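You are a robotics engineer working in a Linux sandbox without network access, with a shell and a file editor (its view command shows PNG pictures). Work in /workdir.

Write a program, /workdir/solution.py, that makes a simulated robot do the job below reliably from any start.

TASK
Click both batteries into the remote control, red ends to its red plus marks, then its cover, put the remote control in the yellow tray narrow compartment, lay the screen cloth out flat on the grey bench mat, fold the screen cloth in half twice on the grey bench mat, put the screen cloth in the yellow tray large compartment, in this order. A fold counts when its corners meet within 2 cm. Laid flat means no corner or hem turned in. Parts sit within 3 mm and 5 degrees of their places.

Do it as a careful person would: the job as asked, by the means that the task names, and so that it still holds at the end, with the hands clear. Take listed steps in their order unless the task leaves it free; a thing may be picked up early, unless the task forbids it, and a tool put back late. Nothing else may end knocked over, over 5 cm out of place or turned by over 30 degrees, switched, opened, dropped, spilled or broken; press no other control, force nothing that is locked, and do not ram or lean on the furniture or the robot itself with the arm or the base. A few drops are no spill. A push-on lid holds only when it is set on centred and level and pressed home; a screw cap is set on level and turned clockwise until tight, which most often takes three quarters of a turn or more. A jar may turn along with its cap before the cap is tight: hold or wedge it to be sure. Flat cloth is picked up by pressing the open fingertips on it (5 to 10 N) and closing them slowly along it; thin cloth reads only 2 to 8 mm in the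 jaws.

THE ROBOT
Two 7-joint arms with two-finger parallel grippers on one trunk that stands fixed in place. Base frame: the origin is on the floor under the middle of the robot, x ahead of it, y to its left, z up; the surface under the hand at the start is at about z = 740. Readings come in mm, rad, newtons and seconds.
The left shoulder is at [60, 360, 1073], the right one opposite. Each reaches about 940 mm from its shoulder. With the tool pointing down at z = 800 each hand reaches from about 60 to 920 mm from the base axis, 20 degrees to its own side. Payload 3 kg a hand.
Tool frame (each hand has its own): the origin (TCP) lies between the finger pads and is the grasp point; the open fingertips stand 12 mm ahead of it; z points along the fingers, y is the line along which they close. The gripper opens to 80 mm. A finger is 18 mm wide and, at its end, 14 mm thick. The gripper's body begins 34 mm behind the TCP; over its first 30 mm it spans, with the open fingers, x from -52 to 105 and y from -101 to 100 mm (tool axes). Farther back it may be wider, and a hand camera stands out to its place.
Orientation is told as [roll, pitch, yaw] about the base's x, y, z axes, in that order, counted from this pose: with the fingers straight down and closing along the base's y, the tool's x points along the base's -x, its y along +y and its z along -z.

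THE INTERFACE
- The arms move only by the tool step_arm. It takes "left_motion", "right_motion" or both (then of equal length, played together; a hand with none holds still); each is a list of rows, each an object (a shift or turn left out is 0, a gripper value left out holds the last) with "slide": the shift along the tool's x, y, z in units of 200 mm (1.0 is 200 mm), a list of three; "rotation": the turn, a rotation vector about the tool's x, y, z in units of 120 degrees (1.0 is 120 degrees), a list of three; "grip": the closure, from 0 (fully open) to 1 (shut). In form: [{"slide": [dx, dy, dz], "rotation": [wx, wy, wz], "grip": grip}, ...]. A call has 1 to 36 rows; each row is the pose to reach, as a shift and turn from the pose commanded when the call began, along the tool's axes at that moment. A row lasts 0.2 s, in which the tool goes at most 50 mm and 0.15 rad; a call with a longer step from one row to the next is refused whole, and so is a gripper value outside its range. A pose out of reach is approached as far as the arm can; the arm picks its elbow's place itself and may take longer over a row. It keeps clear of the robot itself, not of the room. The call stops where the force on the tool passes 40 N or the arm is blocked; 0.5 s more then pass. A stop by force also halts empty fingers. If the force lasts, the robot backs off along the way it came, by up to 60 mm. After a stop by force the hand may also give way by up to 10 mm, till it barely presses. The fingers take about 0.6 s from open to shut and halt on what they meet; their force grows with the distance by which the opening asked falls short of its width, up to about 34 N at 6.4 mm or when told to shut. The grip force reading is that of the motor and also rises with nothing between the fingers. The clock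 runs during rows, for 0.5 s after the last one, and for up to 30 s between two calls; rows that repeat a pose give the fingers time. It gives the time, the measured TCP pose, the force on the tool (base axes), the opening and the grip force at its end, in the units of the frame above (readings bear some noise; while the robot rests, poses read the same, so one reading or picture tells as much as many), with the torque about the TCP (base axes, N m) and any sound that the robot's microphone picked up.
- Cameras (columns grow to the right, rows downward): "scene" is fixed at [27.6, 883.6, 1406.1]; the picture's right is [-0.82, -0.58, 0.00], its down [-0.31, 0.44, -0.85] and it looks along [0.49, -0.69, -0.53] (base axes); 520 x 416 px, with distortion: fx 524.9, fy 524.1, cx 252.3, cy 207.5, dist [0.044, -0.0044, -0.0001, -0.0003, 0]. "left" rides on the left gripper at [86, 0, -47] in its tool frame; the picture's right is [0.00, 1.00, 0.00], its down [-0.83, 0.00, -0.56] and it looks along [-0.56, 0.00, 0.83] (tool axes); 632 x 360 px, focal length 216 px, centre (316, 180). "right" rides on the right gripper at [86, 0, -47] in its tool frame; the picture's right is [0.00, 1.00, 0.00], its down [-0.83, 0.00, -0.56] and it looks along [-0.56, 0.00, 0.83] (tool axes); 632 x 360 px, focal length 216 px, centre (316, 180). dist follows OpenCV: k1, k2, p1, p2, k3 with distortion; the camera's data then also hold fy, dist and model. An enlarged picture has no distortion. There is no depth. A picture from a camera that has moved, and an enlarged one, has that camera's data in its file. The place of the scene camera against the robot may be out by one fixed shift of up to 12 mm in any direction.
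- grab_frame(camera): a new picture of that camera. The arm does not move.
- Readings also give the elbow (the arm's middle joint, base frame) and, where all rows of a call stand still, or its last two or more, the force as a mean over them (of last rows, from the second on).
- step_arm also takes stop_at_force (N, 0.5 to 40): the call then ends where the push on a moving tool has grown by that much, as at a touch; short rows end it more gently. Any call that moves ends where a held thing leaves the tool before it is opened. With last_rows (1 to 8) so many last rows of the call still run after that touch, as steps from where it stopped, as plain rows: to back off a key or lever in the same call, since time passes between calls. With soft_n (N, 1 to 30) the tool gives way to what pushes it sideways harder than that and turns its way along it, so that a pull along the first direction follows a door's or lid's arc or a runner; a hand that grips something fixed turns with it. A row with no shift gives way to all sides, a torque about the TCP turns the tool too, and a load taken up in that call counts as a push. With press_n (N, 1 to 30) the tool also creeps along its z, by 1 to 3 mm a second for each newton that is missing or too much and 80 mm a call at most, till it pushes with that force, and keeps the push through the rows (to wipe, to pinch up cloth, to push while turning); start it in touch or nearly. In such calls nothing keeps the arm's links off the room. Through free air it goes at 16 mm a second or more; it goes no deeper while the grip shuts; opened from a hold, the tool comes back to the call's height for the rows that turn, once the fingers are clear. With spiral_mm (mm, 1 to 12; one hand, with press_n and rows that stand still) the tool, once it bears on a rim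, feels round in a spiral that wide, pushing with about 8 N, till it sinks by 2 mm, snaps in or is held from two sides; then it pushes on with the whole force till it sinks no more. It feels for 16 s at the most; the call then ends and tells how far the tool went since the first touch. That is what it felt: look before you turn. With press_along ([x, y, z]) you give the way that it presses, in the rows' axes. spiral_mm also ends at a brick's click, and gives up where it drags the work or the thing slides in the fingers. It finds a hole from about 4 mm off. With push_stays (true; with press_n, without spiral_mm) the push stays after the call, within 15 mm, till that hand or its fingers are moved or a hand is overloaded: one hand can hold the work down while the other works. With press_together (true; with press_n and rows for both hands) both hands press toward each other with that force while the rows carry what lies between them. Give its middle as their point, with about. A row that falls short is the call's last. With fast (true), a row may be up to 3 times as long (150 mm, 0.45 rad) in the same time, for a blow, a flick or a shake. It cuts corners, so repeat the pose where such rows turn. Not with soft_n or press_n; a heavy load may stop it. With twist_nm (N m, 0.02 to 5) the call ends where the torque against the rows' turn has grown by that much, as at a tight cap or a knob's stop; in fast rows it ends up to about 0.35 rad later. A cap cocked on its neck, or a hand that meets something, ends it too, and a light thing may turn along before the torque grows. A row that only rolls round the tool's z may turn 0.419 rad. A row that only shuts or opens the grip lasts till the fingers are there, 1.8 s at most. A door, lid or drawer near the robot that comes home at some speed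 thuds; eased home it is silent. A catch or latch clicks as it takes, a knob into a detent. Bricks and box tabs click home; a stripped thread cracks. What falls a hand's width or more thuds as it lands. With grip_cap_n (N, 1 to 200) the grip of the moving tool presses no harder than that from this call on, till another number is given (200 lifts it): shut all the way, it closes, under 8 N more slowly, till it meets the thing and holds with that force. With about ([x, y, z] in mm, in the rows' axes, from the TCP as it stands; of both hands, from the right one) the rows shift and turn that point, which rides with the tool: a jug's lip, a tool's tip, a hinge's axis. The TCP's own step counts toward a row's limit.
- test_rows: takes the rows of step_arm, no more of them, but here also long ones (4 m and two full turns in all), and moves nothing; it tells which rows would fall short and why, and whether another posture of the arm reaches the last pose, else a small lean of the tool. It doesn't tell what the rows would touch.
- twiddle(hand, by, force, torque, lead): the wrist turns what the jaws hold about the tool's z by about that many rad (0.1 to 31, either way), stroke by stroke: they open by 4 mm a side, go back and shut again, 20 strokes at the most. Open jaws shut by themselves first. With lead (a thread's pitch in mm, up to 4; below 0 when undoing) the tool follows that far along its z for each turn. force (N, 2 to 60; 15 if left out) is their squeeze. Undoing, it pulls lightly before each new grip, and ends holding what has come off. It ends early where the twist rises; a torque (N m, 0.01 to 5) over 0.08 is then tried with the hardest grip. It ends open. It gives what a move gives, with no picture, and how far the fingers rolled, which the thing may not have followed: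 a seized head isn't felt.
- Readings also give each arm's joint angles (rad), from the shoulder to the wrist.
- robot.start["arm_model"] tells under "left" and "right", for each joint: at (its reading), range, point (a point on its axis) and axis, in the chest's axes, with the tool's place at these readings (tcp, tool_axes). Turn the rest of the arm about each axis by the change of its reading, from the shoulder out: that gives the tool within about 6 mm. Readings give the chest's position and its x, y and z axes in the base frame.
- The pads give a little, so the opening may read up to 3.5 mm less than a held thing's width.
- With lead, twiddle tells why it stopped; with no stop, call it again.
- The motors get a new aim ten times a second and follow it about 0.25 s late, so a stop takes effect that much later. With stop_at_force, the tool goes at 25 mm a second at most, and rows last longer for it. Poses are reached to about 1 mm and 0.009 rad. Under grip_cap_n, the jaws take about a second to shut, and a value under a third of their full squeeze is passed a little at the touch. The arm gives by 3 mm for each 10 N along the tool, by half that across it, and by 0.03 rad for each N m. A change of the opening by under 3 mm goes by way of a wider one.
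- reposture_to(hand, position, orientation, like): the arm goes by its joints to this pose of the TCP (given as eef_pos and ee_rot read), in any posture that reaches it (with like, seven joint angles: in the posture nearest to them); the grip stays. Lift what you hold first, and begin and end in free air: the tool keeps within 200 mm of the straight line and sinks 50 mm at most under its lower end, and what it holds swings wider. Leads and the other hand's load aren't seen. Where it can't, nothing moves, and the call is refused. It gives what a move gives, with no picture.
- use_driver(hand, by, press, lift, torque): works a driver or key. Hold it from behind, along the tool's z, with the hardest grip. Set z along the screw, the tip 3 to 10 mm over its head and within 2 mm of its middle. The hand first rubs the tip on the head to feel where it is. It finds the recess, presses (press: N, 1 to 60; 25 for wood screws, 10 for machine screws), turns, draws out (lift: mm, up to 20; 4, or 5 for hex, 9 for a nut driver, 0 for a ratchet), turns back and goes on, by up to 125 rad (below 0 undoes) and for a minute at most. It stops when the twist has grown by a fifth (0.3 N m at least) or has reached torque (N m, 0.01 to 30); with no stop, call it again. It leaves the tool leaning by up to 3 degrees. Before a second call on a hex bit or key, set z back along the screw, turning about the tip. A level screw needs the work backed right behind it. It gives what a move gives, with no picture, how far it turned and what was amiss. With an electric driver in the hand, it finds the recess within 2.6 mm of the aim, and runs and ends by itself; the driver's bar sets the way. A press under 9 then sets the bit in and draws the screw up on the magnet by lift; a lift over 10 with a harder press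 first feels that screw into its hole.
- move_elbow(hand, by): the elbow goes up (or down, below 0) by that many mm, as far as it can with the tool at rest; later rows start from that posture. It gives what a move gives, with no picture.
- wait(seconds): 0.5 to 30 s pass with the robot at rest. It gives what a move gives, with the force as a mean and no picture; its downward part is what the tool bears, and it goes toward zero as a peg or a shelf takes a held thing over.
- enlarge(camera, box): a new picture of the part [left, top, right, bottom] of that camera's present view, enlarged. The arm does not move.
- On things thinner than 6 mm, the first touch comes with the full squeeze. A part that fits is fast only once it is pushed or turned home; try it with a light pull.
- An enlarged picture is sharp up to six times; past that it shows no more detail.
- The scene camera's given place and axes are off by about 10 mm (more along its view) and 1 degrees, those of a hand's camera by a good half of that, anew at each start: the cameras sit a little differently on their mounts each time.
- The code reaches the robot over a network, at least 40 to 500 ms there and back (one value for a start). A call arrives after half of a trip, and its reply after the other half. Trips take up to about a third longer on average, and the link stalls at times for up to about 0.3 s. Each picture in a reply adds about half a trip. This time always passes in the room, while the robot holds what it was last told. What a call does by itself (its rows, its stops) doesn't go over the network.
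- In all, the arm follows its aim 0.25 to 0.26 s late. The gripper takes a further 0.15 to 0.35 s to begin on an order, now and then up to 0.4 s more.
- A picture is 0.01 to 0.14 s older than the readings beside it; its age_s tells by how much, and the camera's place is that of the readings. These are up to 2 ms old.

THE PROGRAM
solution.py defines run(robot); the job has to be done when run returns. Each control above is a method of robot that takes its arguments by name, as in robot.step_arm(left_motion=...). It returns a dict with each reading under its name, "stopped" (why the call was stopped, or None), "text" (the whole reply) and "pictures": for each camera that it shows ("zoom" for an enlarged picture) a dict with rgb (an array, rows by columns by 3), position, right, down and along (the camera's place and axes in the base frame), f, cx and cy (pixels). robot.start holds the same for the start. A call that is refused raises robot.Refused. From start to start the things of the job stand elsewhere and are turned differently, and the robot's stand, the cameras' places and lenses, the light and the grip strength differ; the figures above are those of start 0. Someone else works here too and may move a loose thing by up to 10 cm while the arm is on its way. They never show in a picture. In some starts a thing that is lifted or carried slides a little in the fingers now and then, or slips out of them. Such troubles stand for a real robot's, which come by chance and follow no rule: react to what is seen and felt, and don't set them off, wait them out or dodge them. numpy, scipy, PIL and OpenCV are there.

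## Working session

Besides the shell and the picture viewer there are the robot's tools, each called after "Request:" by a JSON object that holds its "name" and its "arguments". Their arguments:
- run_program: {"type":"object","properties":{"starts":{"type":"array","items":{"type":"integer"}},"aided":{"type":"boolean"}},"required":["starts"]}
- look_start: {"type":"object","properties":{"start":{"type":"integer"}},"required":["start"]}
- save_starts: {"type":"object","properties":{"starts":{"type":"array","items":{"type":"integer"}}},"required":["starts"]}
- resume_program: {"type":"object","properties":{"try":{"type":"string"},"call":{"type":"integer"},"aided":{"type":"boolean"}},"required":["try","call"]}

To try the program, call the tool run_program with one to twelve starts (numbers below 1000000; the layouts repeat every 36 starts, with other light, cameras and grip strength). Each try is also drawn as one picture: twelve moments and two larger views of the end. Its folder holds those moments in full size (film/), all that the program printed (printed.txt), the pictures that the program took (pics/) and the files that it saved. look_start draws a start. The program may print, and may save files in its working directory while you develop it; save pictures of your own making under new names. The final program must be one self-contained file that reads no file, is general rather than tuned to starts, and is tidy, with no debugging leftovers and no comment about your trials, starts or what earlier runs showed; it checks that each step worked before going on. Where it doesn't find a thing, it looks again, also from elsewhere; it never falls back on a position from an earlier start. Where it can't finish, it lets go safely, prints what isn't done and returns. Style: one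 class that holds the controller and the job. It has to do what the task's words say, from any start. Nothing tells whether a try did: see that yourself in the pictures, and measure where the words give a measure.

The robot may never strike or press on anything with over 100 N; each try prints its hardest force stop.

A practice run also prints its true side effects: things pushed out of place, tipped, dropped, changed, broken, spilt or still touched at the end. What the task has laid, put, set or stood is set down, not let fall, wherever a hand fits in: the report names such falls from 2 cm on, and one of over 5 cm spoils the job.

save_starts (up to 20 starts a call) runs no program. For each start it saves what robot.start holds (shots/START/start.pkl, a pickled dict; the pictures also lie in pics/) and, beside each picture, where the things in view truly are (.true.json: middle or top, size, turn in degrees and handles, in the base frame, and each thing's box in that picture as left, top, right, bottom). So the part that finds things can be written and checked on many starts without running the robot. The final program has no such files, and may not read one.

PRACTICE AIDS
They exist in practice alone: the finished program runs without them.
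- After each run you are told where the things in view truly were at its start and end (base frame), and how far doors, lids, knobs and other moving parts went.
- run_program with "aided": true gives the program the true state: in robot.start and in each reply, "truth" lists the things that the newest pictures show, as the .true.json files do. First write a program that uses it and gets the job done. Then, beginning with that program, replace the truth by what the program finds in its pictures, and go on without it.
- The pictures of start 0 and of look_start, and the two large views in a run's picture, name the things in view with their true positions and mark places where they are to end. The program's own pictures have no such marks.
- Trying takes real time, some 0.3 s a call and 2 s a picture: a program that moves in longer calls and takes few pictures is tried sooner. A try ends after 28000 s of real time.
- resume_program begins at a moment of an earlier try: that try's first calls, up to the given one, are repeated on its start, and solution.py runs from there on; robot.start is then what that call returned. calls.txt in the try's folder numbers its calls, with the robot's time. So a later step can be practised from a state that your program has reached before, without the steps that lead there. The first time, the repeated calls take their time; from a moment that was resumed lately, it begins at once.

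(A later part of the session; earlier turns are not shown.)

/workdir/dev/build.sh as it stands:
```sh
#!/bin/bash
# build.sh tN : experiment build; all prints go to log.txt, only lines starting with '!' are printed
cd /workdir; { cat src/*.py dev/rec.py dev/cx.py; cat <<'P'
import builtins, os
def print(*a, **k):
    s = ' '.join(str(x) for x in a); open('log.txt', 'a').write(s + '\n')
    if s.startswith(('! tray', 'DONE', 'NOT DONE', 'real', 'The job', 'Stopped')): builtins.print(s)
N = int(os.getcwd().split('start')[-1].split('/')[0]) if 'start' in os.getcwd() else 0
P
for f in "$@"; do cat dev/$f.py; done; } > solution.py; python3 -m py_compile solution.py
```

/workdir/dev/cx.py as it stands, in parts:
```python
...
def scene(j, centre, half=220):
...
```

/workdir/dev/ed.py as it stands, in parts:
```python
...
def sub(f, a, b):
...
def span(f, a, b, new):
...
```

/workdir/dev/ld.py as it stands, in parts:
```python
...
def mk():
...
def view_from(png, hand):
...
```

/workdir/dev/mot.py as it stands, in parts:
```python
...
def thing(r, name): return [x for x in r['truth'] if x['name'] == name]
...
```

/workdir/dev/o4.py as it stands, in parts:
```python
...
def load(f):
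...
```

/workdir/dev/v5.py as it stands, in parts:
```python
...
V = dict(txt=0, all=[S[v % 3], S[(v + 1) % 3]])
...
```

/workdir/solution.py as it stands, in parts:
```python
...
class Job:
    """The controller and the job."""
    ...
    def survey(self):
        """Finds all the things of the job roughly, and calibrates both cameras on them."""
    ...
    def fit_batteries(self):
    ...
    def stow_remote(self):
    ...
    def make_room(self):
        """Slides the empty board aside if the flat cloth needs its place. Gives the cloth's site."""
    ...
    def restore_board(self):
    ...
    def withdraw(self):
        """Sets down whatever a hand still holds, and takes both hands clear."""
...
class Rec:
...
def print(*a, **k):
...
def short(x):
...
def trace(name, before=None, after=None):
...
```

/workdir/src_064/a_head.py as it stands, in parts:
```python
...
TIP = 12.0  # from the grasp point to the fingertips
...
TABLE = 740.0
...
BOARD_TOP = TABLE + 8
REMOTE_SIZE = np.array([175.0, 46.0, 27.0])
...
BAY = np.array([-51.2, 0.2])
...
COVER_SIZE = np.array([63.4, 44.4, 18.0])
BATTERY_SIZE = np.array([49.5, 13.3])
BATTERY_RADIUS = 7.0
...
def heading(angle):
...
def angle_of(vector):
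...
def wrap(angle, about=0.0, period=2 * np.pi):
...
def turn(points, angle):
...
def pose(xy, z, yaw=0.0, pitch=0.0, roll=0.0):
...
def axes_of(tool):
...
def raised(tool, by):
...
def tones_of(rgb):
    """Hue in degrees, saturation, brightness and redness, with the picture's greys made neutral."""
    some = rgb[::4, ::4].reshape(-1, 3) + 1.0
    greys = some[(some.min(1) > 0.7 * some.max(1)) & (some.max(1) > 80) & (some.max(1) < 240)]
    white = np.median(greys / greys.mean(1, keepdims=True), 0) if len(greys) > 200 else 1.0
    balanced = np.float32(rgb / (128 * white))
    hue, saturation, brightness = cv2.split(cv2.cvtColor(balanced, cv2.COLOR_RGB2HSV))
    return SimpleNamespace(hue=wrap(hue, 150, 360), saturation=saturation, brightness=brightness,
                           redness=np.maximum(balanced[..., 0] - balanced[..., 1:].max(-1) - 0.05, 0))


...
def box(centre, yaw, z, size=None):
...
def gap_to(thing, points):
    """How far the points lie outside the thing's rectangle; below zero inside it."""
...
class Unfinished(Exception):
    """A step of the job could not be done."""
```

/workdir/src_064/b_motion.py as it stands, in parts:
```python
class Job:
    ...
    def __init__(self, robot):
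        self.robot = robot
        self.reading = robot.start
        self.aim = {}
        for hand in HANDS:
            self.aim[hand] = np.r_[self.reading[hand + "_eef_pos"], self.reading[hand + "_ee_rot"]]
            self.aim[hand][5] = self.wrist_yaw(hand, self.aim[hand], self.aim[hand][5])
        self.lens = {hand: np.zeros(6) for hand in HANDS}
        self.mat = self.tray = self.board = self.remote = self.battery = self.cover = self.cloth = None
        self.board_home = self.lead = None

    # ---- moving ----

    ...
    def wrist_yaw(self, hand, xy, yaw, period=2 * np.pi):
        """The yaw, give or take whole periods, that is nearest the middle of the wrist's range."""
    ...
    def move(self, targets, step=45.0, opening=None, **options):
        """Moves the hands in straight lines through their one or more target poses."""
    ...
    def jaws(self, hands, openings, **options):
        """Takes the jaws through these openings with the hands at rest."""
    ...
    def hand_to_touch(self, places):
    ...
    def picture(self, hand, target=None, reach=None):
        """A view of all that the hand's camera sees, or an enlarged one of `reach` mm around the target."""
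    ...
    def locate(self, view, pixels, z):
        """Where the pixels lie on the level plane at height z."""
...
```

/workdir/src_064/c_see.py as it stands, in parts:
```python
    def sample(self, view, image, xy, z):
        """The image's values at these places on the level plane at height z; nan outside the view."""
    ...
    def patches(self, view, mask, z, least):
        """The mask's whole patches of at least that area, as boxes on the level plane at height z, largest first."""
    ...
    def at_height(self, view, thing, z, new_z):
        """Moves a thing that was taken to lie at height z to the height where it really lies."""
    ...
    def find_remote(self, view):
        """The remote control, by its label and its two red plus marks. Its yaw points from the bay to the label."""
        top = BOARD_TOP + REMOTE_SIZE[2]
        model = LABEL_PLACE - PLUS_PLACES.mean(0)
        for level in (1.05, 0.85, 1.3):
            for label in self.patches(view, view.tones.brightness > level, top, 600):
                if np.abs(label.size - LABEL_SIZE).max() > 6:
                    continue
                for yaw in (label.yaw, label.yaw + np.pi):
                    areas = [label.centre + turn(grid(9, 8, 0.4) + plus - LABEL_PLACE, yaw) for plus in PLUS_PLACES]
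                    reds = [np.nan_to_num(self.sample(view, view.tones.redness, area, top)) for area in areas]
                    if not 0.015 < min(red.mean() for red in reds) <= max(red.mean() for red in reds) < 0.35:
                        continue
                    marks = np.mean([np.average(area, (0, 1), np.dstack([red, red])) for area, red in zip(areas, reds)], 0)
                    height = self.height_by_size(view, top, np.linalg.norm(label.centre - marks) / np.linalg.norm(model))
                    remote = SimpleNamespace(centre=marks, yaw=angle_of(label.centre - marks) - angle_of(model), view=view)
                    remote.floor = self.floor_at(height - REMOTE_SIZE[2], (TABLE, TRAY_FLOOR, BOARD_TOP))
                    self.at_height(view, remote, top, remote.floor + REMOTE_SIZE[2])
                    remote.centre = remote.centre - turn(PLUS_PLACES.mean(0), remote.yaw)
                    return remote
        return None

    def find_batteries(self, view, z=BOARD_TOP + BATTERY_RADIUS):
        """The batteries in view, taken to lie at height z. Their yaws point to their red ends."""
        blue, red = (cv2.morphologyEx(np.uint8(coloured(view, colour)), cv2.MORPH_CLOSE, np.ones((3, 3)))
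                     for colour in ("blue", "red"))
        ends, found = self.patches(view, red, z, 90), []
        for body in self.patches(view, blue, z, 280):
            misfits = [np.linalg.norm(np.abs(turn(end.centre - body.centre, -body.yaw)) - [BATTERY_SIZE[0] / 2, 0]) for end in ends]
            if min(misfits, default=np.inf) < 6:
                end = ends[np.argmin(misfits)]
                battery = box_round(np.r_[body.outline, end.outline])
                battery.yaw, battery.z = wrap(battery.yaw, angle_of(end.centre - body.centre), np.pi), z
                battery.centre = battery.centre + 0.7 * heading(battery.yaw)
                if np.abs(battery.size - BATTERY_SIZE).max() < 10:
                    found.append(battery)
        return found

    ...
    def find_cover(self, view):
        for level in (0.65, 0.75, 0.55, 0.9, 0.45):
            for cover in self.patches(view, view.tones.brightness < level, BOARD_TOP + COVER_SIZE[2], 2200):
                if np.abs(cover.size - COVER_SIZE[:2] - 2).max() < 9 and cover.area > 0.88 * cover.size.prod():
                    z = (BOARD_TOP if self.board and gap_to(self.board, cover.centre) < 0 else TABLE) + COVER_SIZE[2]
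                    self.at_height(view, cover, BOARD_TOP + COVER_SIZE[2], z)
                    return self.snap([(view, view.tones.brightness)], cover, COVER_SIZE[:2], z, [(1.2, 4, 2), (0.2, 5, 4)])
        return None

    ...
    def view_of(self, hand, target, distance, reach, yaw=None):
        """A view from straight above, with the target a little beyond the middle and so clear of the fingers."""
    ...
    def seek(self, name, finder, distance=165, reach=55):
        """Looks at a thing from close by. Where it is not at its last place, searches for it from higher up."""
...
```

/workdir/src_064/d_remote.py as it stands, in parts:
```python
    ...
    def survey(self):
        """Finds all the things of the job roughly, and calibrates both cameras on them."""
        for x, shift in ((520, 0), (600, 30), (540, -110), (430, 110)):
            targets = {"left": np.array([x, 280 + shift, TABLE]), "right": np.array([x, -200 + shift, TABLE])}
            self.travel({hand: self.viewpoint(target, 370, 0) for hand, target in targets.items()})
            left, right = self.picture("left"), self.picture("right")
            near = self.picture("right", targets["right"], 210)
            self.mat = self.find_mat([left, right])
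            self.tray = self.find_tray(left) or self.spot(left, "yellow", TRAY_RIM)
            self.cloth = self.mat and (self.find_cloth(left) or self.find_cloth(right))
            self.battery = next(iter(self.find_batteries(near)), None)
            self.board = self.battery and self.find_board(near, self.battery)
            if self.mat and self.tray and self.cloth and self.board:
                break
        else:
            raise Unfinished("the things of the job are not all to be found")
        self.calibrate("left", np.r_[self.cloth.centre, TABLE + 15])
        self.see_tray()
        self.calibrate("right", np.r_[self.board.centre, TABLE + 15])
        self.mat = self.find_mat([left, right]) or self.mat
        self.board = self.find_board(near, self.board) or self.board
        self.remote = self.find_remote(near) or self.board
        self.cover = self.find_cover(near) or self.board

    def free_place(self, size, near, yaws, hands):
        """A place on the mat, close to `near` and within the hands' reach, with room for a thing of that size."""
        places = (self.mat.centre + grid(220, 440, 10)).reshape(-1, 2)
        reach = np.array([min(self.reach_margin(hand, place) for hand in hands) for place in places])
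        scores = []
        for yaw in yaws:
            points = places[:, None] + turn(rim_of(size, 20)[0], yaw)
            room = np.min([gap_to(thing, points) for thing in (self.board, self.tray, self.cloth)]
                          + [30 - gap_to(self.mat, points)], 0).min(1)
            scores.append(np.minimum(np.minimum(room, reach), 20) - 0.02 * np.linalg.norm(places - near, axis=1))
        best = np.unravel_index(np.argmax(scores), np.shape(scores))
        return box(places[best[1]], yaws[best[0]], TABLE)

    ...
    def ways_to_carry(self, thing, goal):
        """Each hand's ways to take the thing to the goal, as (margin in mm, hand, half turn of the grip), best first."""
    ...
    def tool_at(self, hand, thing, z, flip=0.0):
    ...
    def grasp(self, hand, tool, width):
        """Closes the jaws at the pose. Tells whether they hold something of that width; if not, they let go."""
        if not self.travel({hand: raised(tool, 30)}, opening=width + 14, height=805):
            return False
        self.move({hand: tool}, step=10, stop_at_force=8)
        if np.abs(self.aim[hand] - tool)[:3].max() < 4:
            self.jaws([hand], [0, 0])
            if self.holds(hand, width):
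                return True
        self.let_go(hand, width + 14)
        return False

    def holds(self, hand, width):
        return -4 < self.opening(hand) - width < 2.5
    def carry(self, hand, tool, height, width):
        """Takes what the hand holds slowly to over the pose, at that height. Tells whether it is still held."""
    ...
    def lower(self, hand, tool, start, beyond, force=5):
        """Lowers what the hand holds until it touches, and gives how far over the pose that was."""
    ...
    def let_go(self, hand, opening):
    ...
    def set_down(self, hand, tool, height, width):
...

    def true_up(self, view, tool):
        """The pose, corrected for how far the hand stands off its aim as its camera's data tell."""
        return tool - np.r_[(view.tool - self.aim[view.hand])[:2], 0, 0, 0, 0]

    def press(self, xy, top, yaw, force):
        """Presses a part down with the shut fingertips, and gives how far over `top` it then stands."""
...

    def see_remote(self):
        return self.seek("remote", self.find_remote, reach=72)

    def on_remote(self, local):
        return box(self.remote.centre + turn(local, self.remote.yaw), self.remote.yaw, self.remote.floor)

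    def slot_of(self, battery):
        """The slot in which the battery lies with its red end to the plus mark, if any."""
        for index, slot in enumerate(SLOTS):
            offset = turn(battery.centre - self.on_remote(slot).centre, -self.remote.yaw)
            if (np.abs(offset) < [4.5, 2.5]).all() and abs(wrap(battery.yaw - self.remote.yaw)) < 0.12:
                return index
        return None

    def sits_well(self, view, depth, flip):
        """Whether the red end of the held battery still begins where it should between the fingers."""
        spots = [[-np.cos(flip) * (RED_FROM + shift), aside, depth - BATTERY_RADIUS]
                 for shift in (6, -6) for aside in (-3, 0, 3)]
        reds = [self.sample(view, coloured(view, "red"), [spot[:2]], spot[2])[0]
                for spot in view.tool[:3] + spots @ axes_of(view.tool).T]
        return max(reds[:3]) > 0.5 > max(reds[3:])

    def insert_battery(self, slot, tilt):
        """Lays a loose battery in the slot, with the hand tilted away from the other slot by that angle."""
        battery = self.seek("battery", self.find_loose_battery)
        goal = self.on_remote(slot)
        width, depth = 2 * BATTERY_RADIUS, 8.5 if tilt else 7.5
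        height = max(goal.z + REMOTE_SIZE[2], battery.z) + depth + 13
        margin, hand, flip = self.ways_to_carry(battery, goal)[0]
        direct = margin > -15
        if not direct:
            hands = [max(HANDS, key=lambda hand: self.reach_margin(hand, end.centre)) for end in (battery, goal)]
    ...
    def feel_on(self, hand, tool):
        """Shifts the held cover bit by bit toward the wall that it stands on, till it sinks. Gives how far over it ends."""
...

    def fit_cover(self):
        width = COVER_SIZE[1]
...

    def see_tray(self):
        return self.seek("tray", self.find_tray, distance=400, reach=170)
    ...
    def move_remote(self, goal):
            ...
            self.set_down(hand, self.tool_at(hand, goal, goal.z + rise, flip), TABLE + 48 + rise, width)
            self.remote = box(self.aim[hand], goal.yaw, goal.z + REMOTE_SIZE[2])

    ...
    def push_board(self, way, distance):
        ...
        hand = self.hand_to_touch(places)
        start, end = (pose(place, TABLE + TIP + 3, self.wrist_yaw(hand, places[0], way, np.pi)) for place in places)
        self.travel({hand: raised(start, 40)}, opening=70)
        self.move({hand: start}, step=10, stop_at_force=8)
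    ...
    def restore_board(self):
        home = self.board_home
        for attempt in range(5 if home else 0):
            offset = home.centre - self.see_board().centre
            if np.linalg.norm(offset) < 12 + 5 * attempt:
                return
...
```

View /workdir/v/a.png

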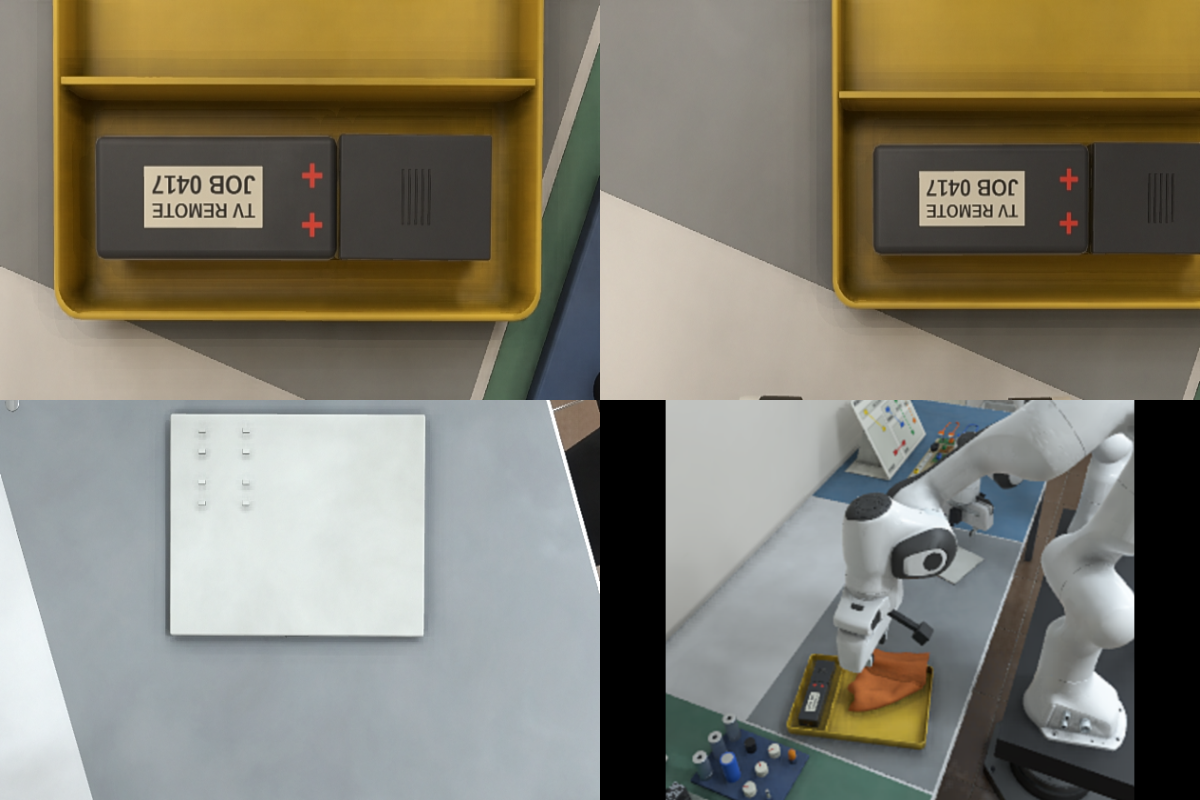

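```bash
cd /workdir && grep -h "HARD 3[346]" runs/061_start2254/log.txt | cut -c1-400; for d in runs/061_* runs/058_* runs/059_*; do grep -q push_board $d/log.txt && { echo -n "${d#runs/} "; grep -h "push_board\|see_board\|HARD.*stop_at_force': 20" $d/log.txt | sed -E 's/ +see_board <//; s/> .*//; s/ +push_board/P/; s/ +HARD.*/H/' | tr '\n' ' '; echo; }; done; python3 - <<'E'
exec(open('/workdir/dev/ld.py').read())
j=mk()
for f in ('187','189'):
    v=view_from(f'/workdir/runs/061_start2083/pics/{f}_zoom.png','left'); r=j.find_remote(v); print(r.centre,r.yaw,r.floor)
E
```

```text
  HARD 334 {'right_motion': 13, 'stop_at_force': 20} stopped in row 5 (right hand): the
  HARD 343 {'right_motion': 11, 'stop_at_force': 20} stopped in row 6 (right hand): the
  HARD 361 {'right_motion': 8, 'stop_at_force': 20} stopped in row 4 (right hand): the
061_start2164 [524, -117] 9 P -81 65  [533, -180] 8 [533, -180] 8 P 99 64  [524, -118] 9 
061_start2229 [460, -90] 56 P -124 175  [363, -237] 57 [363, -237] 57 P 56 176  [461, -93] 56 
061_start2254 [494, 2] -19 P -109 85  [469, -80] -19 [467, -79] -19 H P 71 85  [471, -66] -19 H P 71 72  [478, -49] -18 P 71 54  [479, -47] -18 H P 71 51  [481, -39] -19 P 71 43  
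061_start2286 [535, -93] 70 P -110 105  [501, -194] 71 [501, -194] 71 P 70 106  [540, -98] 70 
061_start2306 [443, -139] 93 P -87 105  [448, -245] 92 [448, -245] 92 P 93 106  [441, -141] 93 
061_start2349 [387, -142] 126 P -144 75  [325, -182] 125 [326, -182] 125 P 36 73  [386, -142] 126 
058_start1516 [523, -117] 9 P -81 65  [533, -182] 9 [533, -182] 9 P 99 66  [524, -117] 9 
058_start1550 [442, -141] 93 P -87 105  [448, -244] 94 [449, -247] 94 P 93 106  [442, -140] 94 
058_start1555 [559, -143] -130 P -130 65  [519, -192] -130 [519, -192] -130 P 50 63  [560, -144] -130 
058_start1593 [384, -143] 126 P -144 65  [331, -182] 127 [331, -182] 126 P 36 65  [383, -142] 127 
058_start1617 [459, -88] 57 P -123 175  [360, -234] 57 [360, -234] 57 P 57 176  [455, -86] 57 
058_start1632 [441, -111] 117 P -63 105  [488, -204] 117 [488, -204] 117 P 117 105  [443, -112] 117 
058_start1671 [443, -206] -178 P -88 75  [447, -280] -178 [446, -280] -178 P 92 74  [445, -255] -178 P 92 49  [444, -208] -178 
058_start1685 [393, -211] 128 P -142 35  [366, -233] 128 [365, -232] 128 P 38 35  [392, -209] 128 
058_start1710 [535, -93] 70 P -110 105  [497, -194] 70 [497, -193] 70 H P 70 106  [521, -130] 70 H P 70 39  [525, -121] 69 P 70 29  [533, -95] 70 
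059_start1730 [441, -140] 94 P -86 105  [448, -247] 94 [448, -247] 94 P 94 107  [445, -209] 94 P 94 69  [443, -164] 94 P 94 25  [441, -141] 94 
059_start1746 [535, -94] 70 P -110 105  [496, -194] 69 [496, -194] 69 H P 70 108  [530, -101] 70 
059_start1750 [497, 2] -19 P -109 85  [470, -78] -19 [470, -77] -19 P 71 84  [475, -63] -19 P 71 69  [499, 2] -19 
059_start1761 [460, -88] 57 P -123 175  [366, -236] 58 [366, -237] 58 P 57 175  [465, -91] 57 
059_start1768 [525, -117] 9 P -81 65  [534, -182] 9 [534, -182] 9 P 99 65  [529, -124] 9 
059_start1787 [463, -213] -97 P -97 45  [458, -259] -95 [458, -259] -95 P 83 46  [465, -214] -97 
059_start1809 [385, -141] 126 P -144 65  [332, -179] 126 [332, -179] 126 P 36 66  [386, -142] 125 
[654.61003517 282.95587355] 1.9282672733843569 763.0399417704687
[657.61047866 273.71422426] 1.924024711240161 763.4494470842327
```

```bash
cd /workdir && ls shots | tr '\n' ' '; ls shots/20 shots/20/pics; python3 -c "
import json,glob
for f in glob.glob('shots/20/pics/*scene.true.json'):
    for t in json.load(open(f)):
        if t['name'] in ('remote control','remote board','battery cover','battery','screen cloth'): print({k:v for k,v in t.items() if k!='box'})
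"; ls -d runs/*_start* | awk -F start '$2%36==20' | tr '\n' ' '
```

```text
0 1 10 11 12 13 14 15 16 17 18 19 2 20 21 22 23 24 25 26 27 28 29 3 30 31 32 33 34 35 4 5 6 7 8 9 shots/20:
pics
start.pkl

shots/20/pics:
000_left.json
000_left.png
000_left.true.json
000_right.json
000_right.png
000_right.true.json
000_scene.json
000_scene.png
000_scene.true.json
runs/029_start20 Traceback (most recent call last):
  File "<string>", line 5, in <module>
    if t['name'] in ('remote control','remote board','battery cover','battery','screen cloth'): print({k:v for k,v in t.items() if k!='box'})
       ~^^^^^^^^
TypeError: string indices must be integers, not 'str'
```

```bash
cd /workdir && python3 -c "
import json,glob
for n in range(36):
  d=json.load(open(f'shots/{n}/pics/000_scene.true.json')); d=d['things'] if isinstance(d,dict) and 'things' in d else d
  if isinstance(d,dict): d=next(v for v in d.values() if isinstance(v,list))
  for t in d:
    if t['name']=='remote control' and (n==20 or abs(t['middle'][2]-761)>1) or n==20 and t['name'] in ('remote board','battery cover','battery','screen cloth'): print(n,{k:v for k,v in t.items() if k in ('name','middle','size','turn','turn_deg','top_z') or 'ti' in k})
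"; ls runs/029_start20/pics | grep png | tr '\n' ' '
```

```text
000_left.png 000_right.png 000_scene.png 002_left.png 003_right.png 007_zoom.png 009_zoom.png 012_zoom.png 014_zoom.png 017_zoom.png 021_zoom.png 023_zoom.png 026_zoom.png 028_zoom.png 031_zoom.png Traceback (most recent call last):
  File "<string>", line 7, in <module>
    if t['name']=='remote control' and (n==20 or abs(t['middle'][2]-761)>1) or n==20 and t['name'] in ('remote board','battery cover','battery','screen cloth'): print(n,{k:v for k,v in t.items() if k in ('name','middle','size','turn','turn_deg','top_z') or 'ti' in k})
                                                     ~^^^^^^^^^^
KeyError: 'middle'
```

View /workdir/shots/20/pics/000_right.png

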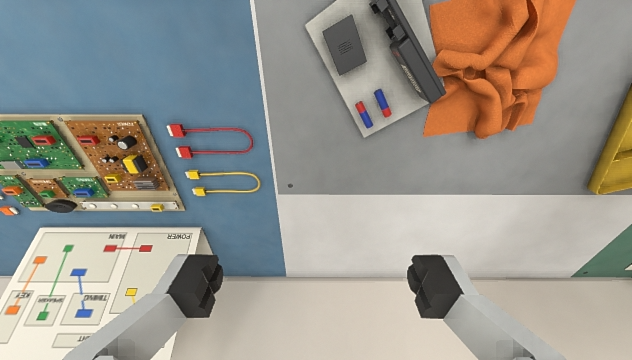

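```bash
cd /workdir && python3 -c "
import json,glob
for n in range(36):
  d=json.load(open(f'shots/{n}/pics/000_scene.true.json'))
  if isinstance(d,dict): d=next(v for v in d.values() if isinstance(v,list))
  for t in d:
    if t['name']=='remote control' and (n in(20,21) or abs(t['top_z']-775)>1) or n==20 and t['name'] in ('remote board','battery cover','battery'): print(n,{k:v for k,v in t.items() if k not in ('box','handles')})
" | cut -c1-260; python3 - <<'E'
import cv2,numpy as np
fs=['runs/029_start20/pics/%s_zoom.png'%k for k in ('021','023','026','028')]
ims=[cv2.resize(cv2.imread(f),(600,380)) for f in fs]
cv2.imwrite('/workdir/v/a.png',np.vstack([np.hstack(ims[:2]),np.hstack(ims[2:])]))
E
```

```text
Traceback (most recent call last):
  File "<string>", line 7, in <module>
    if t['name']=='remote control' and (n in(20,21) or abs(t['top_z']-775)>1) or n==20 and t['name'] in ('remote board','battery cover','battery'): print(n,{k:v for k,v in t.items() if k not in ('box','handles')})
                                                           ~^^^^^^^^^
KeyError: 'top_z'
```

View /workdir/v/a.png

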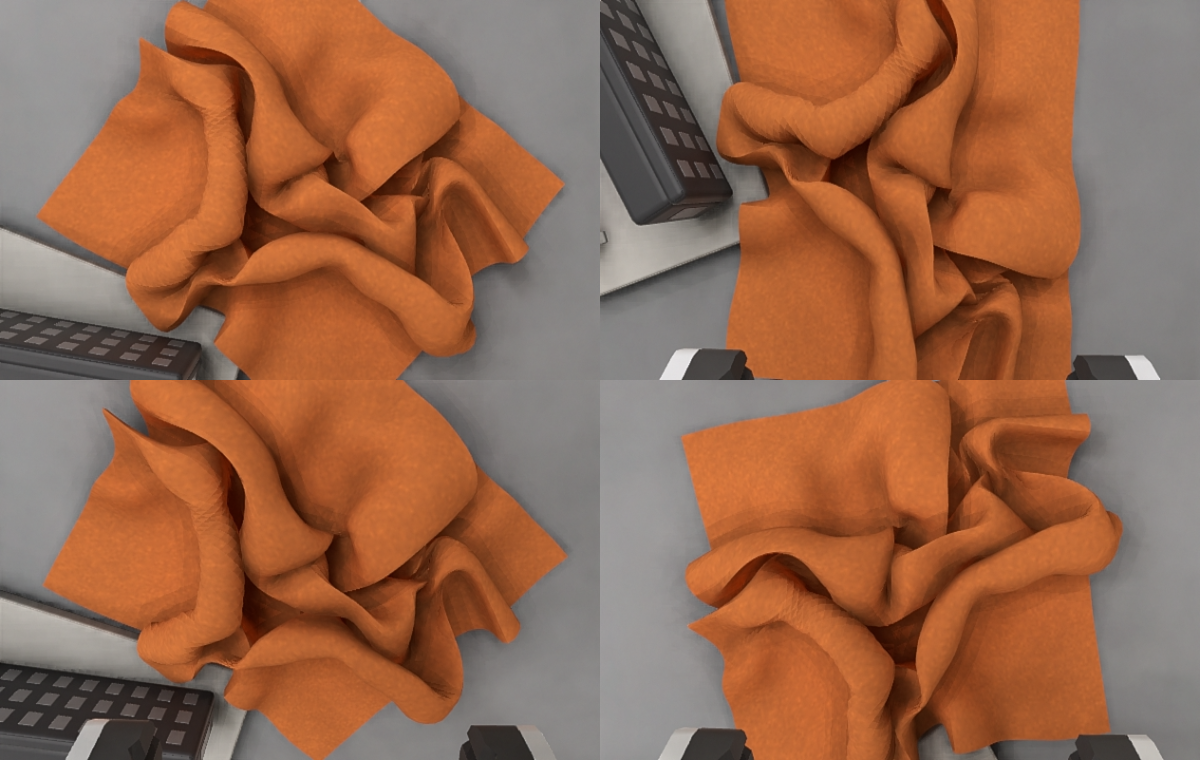

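```bash
cd /workdir && cat > /tmp/e.py <<'E'
exec(open('/workdir/dev/ed.py').read())
sub(A,'''    return SimpleNamespace(hue=wrap(hue, 150, 360), saturation=saturation, brightness=brightness,
                           redness=np.maximum(balanced[..., 0] - balanced[..., 1:].max(-1) - 0.05, 0))''',
'''    hue = wrap(hue, 150, 360)
    redness = np.maximum(balanced[..., 0] - balanced[..., 1:].max(-1) - 0.05, 0) * (hue < 16)
    return SimpleNamespace(hue=hue, saturation=saturation, brightness=brightness, redness=redness)''')
sub(B,"        self.board_home = self.lead = None\n","        self.board_home = self.lead = None\n        self.missed = np.zeros(2)  # where the last grasp failed\n")
sub(C,"remote = SimpleNamespace(centre=marks, yaw=angle_of(label.centre - marks) - angle_of(model), view=view)",
      "remote = box(marks, angle_of(label.centre - marks) - angle_of(model), top, REMOTE_SIZE[:2])\n                    remote.view = view")
sub(C,"    def find_batteries(",'''    def find_remote_on_edge(self, view):
        """The remote control, where it stands on one of its long sides."""
        top = BOARD_TOP + REMOTE_SIZE[1]
        for level in (0.65, 0.55, 0.8):
            for remote in self.patches(view, (view.tones.brightness < level) & (view.tones.saturation < 0.35), top, 2500):
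                if abs(remote.size[0] - REMOTE_SIZE[0]) < 16 and 20 < remote.size[1] < 41:
                    remote.floor = BOARD_TOP if gap_to(self.board, remote.centre) < 0 else TABLE
                    return self.at_height(view, remote, top, remote.floor + REMOTE_SIZE[1])
        return None

    def find_batteries(''')
sub(C,'''        for level in (0.65, 0.75, 0.55, 0.9, 0.45):
            for cover in self.patches(view, view.tones.brightness < level, BOARD''','''        """The loose cover: a dark rectangle that is no part of the remote control."""
        pixels = np.indices(view.rgb.shape[1::-1]).T
        apart = gap_to(self.remote, self.locate(view, pixels, self.remote.z)) > 2.5
        for level in (0.65, 0.75, 0.55, 0.9, 0.45):
            for cover in self.patches(view, (view.tones.brightness < level) & apart, BOARD''')
sub(C,"BOARD_TOP if self.board and gap_to(self.board, cover","BOARD_TOP if gap_to(self.board, cover")
sub(C,'''        self.remote = self.find_remote(near) or self.board
        self.cover = self.find_cover(near) or self.board
''','''        somewhere = box(self.board.centre, self.board.yaw, BOARD_TOP, np.zeros(2))
        self.remote = self.find_remote(near) or self.find_remote_on_edge(near) or somewhere
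        self.cover = self.find_cover(near) or somewhere
''')
sub(C,"for thing in (self.board, self.tray, self.cloth)]","for thing in things]")
sub(C,"        scores = []\n        for yaw in yaws:","        things, scores = (self.board, self.tray, self.cloth, self.remote, self.cover), []\n        for yaw in yaws:")
sub(D,'''        self.let_go(hand, width + 14)
        return False
''','''        self.let_go(hand, width + 14)
        self.missed = tool[:2]
        return False
''')
sub(D,"    def true_up(",'''    def free_up(self, thing, size, height):
        """Takes a thing, beside which a finger has no room, by another grip at that height to a free place."""
        floor = BOARD_TOP if gap_to(self.board, thing.centre) < 0 else TABLE
        for shift, crosswise in (((0, 4), 1), ((0, -4), 1), ((0.4 * size[0], 0), 0), ((-0.4 * size[0], 0), 0)):
            grip = box(thing.centre + turn(shift, thing.yaw), thing.yaw + crosswise * np.pi / 2, floor)
            goal = self.free_place(np.full(2, 90.0), thing.centre, [grip.yaw], [self.hand_to_touch(thing.centre)])
            _, hand, flip = self.ways_to_carry(grip, goal)[0]
            if self.grasp(hand, self.tool_at(hand, grip, floor + height, flip), size[1 - crosswise]):
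                self.set_down(hand, self.tool_at(hand, goal, TABLE + height, flip), BOARD_TOP + 36 + height, size[1 - crosswise])
                thing.centre = goal.centre
                return

    def true_up(''')
sub(D,'''    def see_remote(self):
        return self.seek("remote", self.find_remote, reach=72)
''','''    def see_remote(self):
        """Looks at the back of the remote control, after laying it on its keys if it stands on edge."""
        for _ in range(4):
            remote = self.seek("remote", lambda view: self.find_remote(view) or self.find_remote_on_edge(view), reach=72)
            if remote.z < remote.floor + REMOTE_SIZE[1]:
                return remote
            self.tip_over(remote)
        raise Unfinished("the remote control does not lie down on its keys")

    def tip_over(self, remote):
        """Leans the standing remote control away from its white label, and lets it down onto its keys."""
        hand, whites = self.hand_to_touch(remote.centre), []
        yaw = self.wrist_yaw(hand, remote.centre, remote.yaw, np.pi)
        left = heading(yaw + np.pi / 2)
        for side in (1, -1):
            view = self.view_of(hand, np.r_[remote.centre + 90 * side * left, remote.z], 170, 140, yaw + np.pi / 2)
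            line = remote.centre + side * left * REMOTE_SIZE[2] / 2 + np.outer(np.arange(-60, 61), heading(yaw))
            white = view.tones.brightness * (view.tones.saturation < 0.4)
            whites.append(np.nanpercentile(self.sample(view, white, line, remote.floor + REMOTE_SIZE[1] / 2), 88))
        keys = 1 if whites[0] < whites[1] else -1
        grip = pose(remote.centre, remote.z - 4, yaw)
        if self.grasp(hand, grip, REMOTE_SIZE[2]):
            leaning = pose(remote.centre - 9 * keys * left, remote.z - 4, yaw, roll=-0.63 * keys)
            self.move({hand: [raised(grip, 12), raised(leaning, 12)]}, step=6)
            self.lower(hand, leaning, 12, 8, force=3)
            self.jaws([hand], np.linspace(32, 70, 6))
            self.move({hand: self.aim[hand] - np.r_[45 * axes_of(leaning)[:, 2], 0, 0, 0]}, step=6)
''')
sub(D,'''        height = max(goal.z + REMOTE_SIZE[2], battery.z) + depth + 13
''','''        if np.linalg.norm(battery.centre - self.missed) < 4:
            return self.free_up(battery, BATTERY_SIZE + 0.7, BATTERY_RADIUS + depth)
        height = max(goal.z + REMOTE_SIZE[2], battery.z) + depth + 13
''')
span(D,"    def fit_cover(self):","    def see_tray",'''    def lay_cover(self):
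        """Lays the cover on the bay. Tells whether it has sunk into its place."""
        remote, cover = self.see_remote(), self.seek("cover", self.find_cover)
        if np.linalg.norm(cover.centre - self.missed) < 4:
            self.free_up(cover, COVER_SIZE[:2], COVER_SIZE[2] - 1)
            return False
        goal, width = self.on_remote(BAY), COVER_SIZE[1]
        cover.yaw = wrap(cover.yaw, goal.yaw, np.pi)
        _, hand, flip = self.ways_to_carry(cover, goal)[0]
        grip, tool = self.tool_at(hand, cover, cover.z - 1, flip), self.tool_at(hand, goal, remote.z - 1, flip)
        if not self.grasp(hand, grip, width):
            return False
        if self.carry(hand, tool, tool[2] + 25, width):
            over = self.lower(hand, self.true_up(self.picture(hand), tool), 23, 6, force=6)
            if -3 < (self.feel_on(hand, tool) if over > 7 else over) < 7:
                self.let_go(hand, width + 12)
                return True
        self.set_down(hand, grip, tool[2] + 25, width)
        return False

    def fit_cover(self):
        if any(self.lay_cover() for _ in range(8)):
            for force in (25, 32):
                remote = self.see_remote()
                if abs(self.press(self.on_remote(BAY).centre, remote.z, remote.yaw, force)) < 1.8:
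                    return
        raise Unfinished("the cover does not click on")

''')
sub(D,"self.remote = box(self.aim[hand], goal.yaw, goal.z + REMOTE_SIZE[2])","self.remote = box(self.aim[hand], goal.yaw, goal.z + REMOTE_SIZE[2], REMOTE_SIZE[:2])")
sub(D,'''        start, end = (pose(place, TABLE + TIP + 3, self.wrist_yaw(hand, places[0], way, np.pi)) for place in places)
''','''        yaw = self.wrist_yaw(hand, places[0], way, np.pi)
        start, end = (pose(place, TABLE + TIP + 3.5, yaw, -V["lean"] * np.cos(yaw - way)) for place in places)
''')
sub(D,'''range(5 if home else 0):''','''range(8 if home else 0):''')
sub(D,"< 12 + 5 * attempt","< 12 + 4 * attempt")
E
python3 /tmp/e.py
python3 - <<'E'
exec(open('/workdir/dev/ld.py').read())
j=mk()
for f in ('187','189'):
    v=view_from(f'/workdir/runs/061_start2083/pics/{f}_zoom.png','left'); r=j.find_remote(v); print(r.centre,r.yaw,r.floor)
# regression: all zoom pictures of a few runs, old vs new redness
import glob
n=0;bad=0
for f in sorted(glob.glob('/workdir/runs/061_start*/pics/0[3-9]*_zoom.png'))[::2]:
    v=view_from(f,'right'); r=j.find_remote(v)
    b=np.float32(v.rgb/128); 
    some = v.rgb[::4, ::4].reshape(-1, 3) + 1.0
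    greys = some[(some.min(1) > 0.7 * some.max(1)) & (some.max(1) > 80) & (some.max(1) < 240)]
    b=b/np.median(greys / greys.mean(1, keepdims=True), 0) if len(greys)>200 else b
    v.tones.redness=np.maximum(b[...,0]-b[...,1:].max(-1)-0.05,0); o=j.find_remote(v)
    if o or r:
        n+=1
        if not(o and r) or np.linalg.norm(o.centre-r.centre)>0.15: bad+=1; print(f[-28:],o and o.centre.round(1),r and r.centre.round(1))
    elif 0: pass
print(n,bad)
j.board=box([0,0],0,748,np.array([9000,9000]))
for f in ['/workdir/runs/029_start20/pics/003_right.png']+sorted(glob.glob('/workdir/runs/029_start20/pics/0[01]*_zoom.png')):
    v=view_from(f,'right'); r=j.find_remote_on_edge(v); print(f[-13:], r and (r.centre.round(1),r.size.round(1),round(r.yaw,2)))
E
```

```text
MISSING c_see.py         self.remote = self.find_remote(near) or self.board
        self.cover = 
MISSING c_see.py for thing in (self.board, self.tray, self.cloth)]
MISSING c_see.py         scores = []
        for yaw in yaws:
[626.29609432 351.6180806 ] -1.2128296067583588 740.0
[627.20583993 350.82803626] -1.2178149733087338 744.0
48 0
003_right.png (array([ 415.7, -121.1]), array([175.6,  36.1]), np.float64(0.74))
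/007_zoom.png None
/009_zoom.png None
/012_zoom.png None
/014_zoom.png None
/017_zoom.png None
```

```bash
cd /workdir && cat > /tmp/e.py <<'E'
exec(open('/workdir/dev/ed.py').read())
sub(D,'''        self.remote = self.find_remote(near) or self.board
        self.cover = self.find_cover(near) or self.board
''','''        somewhere = box(self.board.centre, self.board.yaw, BOARD_TOP, np.zeros(2))
        self.remote = self.find_remote(near) or self.find_remote_on_edge(near) or somewhere
        self.cover = self.find_cover(near) or somewhere
''')
sub(D,"for thing in (self.board, self.tray, self.cloth)]","for thing in things]")
sub(D,"        scores = []\n        for yaw in yaws:","        things, scores = (self.board, self.tray, self.cloth, self.remote, self.cover), []\n        for yaw in yaws:")
sub(D,'''        """Looks at the back of the remote control, after laying it on its keys if it stands on edge."""
        for _ in range(4):
            remote = self.seek("remote", lambda view: self.find_remote(view) or self.find_remote_on_edge(view), reach=72)
''','''        """Looks at the back of the remote control, after laying it on its keys if it stands on edge."""
        for _ in range(4):
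            remote = self.seek("remote", lambda view: self.find_remote(view) or self.find_remote_on_edge(view), reach=72)
''')
E
python3 /tmp/e.py
cat > dev/v6.py <<'E'
V = dict(txt=0, lean=0.2)
trace('tip_over', before=lambda j, r: print('  tip', short(r), r.size.round()))
trace('free_up', before=lambda j, t, *a: print('  free_up', short(t)))
trace('move', after=lambda j, r, t, **k: None if k.get('stop_at_force') != 20 else '%s F %s' % (r, [j.reading[h + '_wrist_force'] for h in t]))
def run(robot):
    j = Job(Rec(robot))
    try:
        j.survey()
        if N in (2254, 2286, 2306):
            for V['lean'] in (0.2, 0, 0.2, 0):
                print('lean', V['lean']); j.make_room(); j.restore_board()
        else:
            j.fit_batteries(); j.fit_cover(); j.stow_remote(); print('DONE')
    except Unfinished as e: print('NOT DONE', e)
    j.withdraw()
E
dev/build.sh tr v6; python3 -m pyflakes solution.py | grep -v "unused\|redefin" | head
```

```text
python3.13: No module named pyflakes
```

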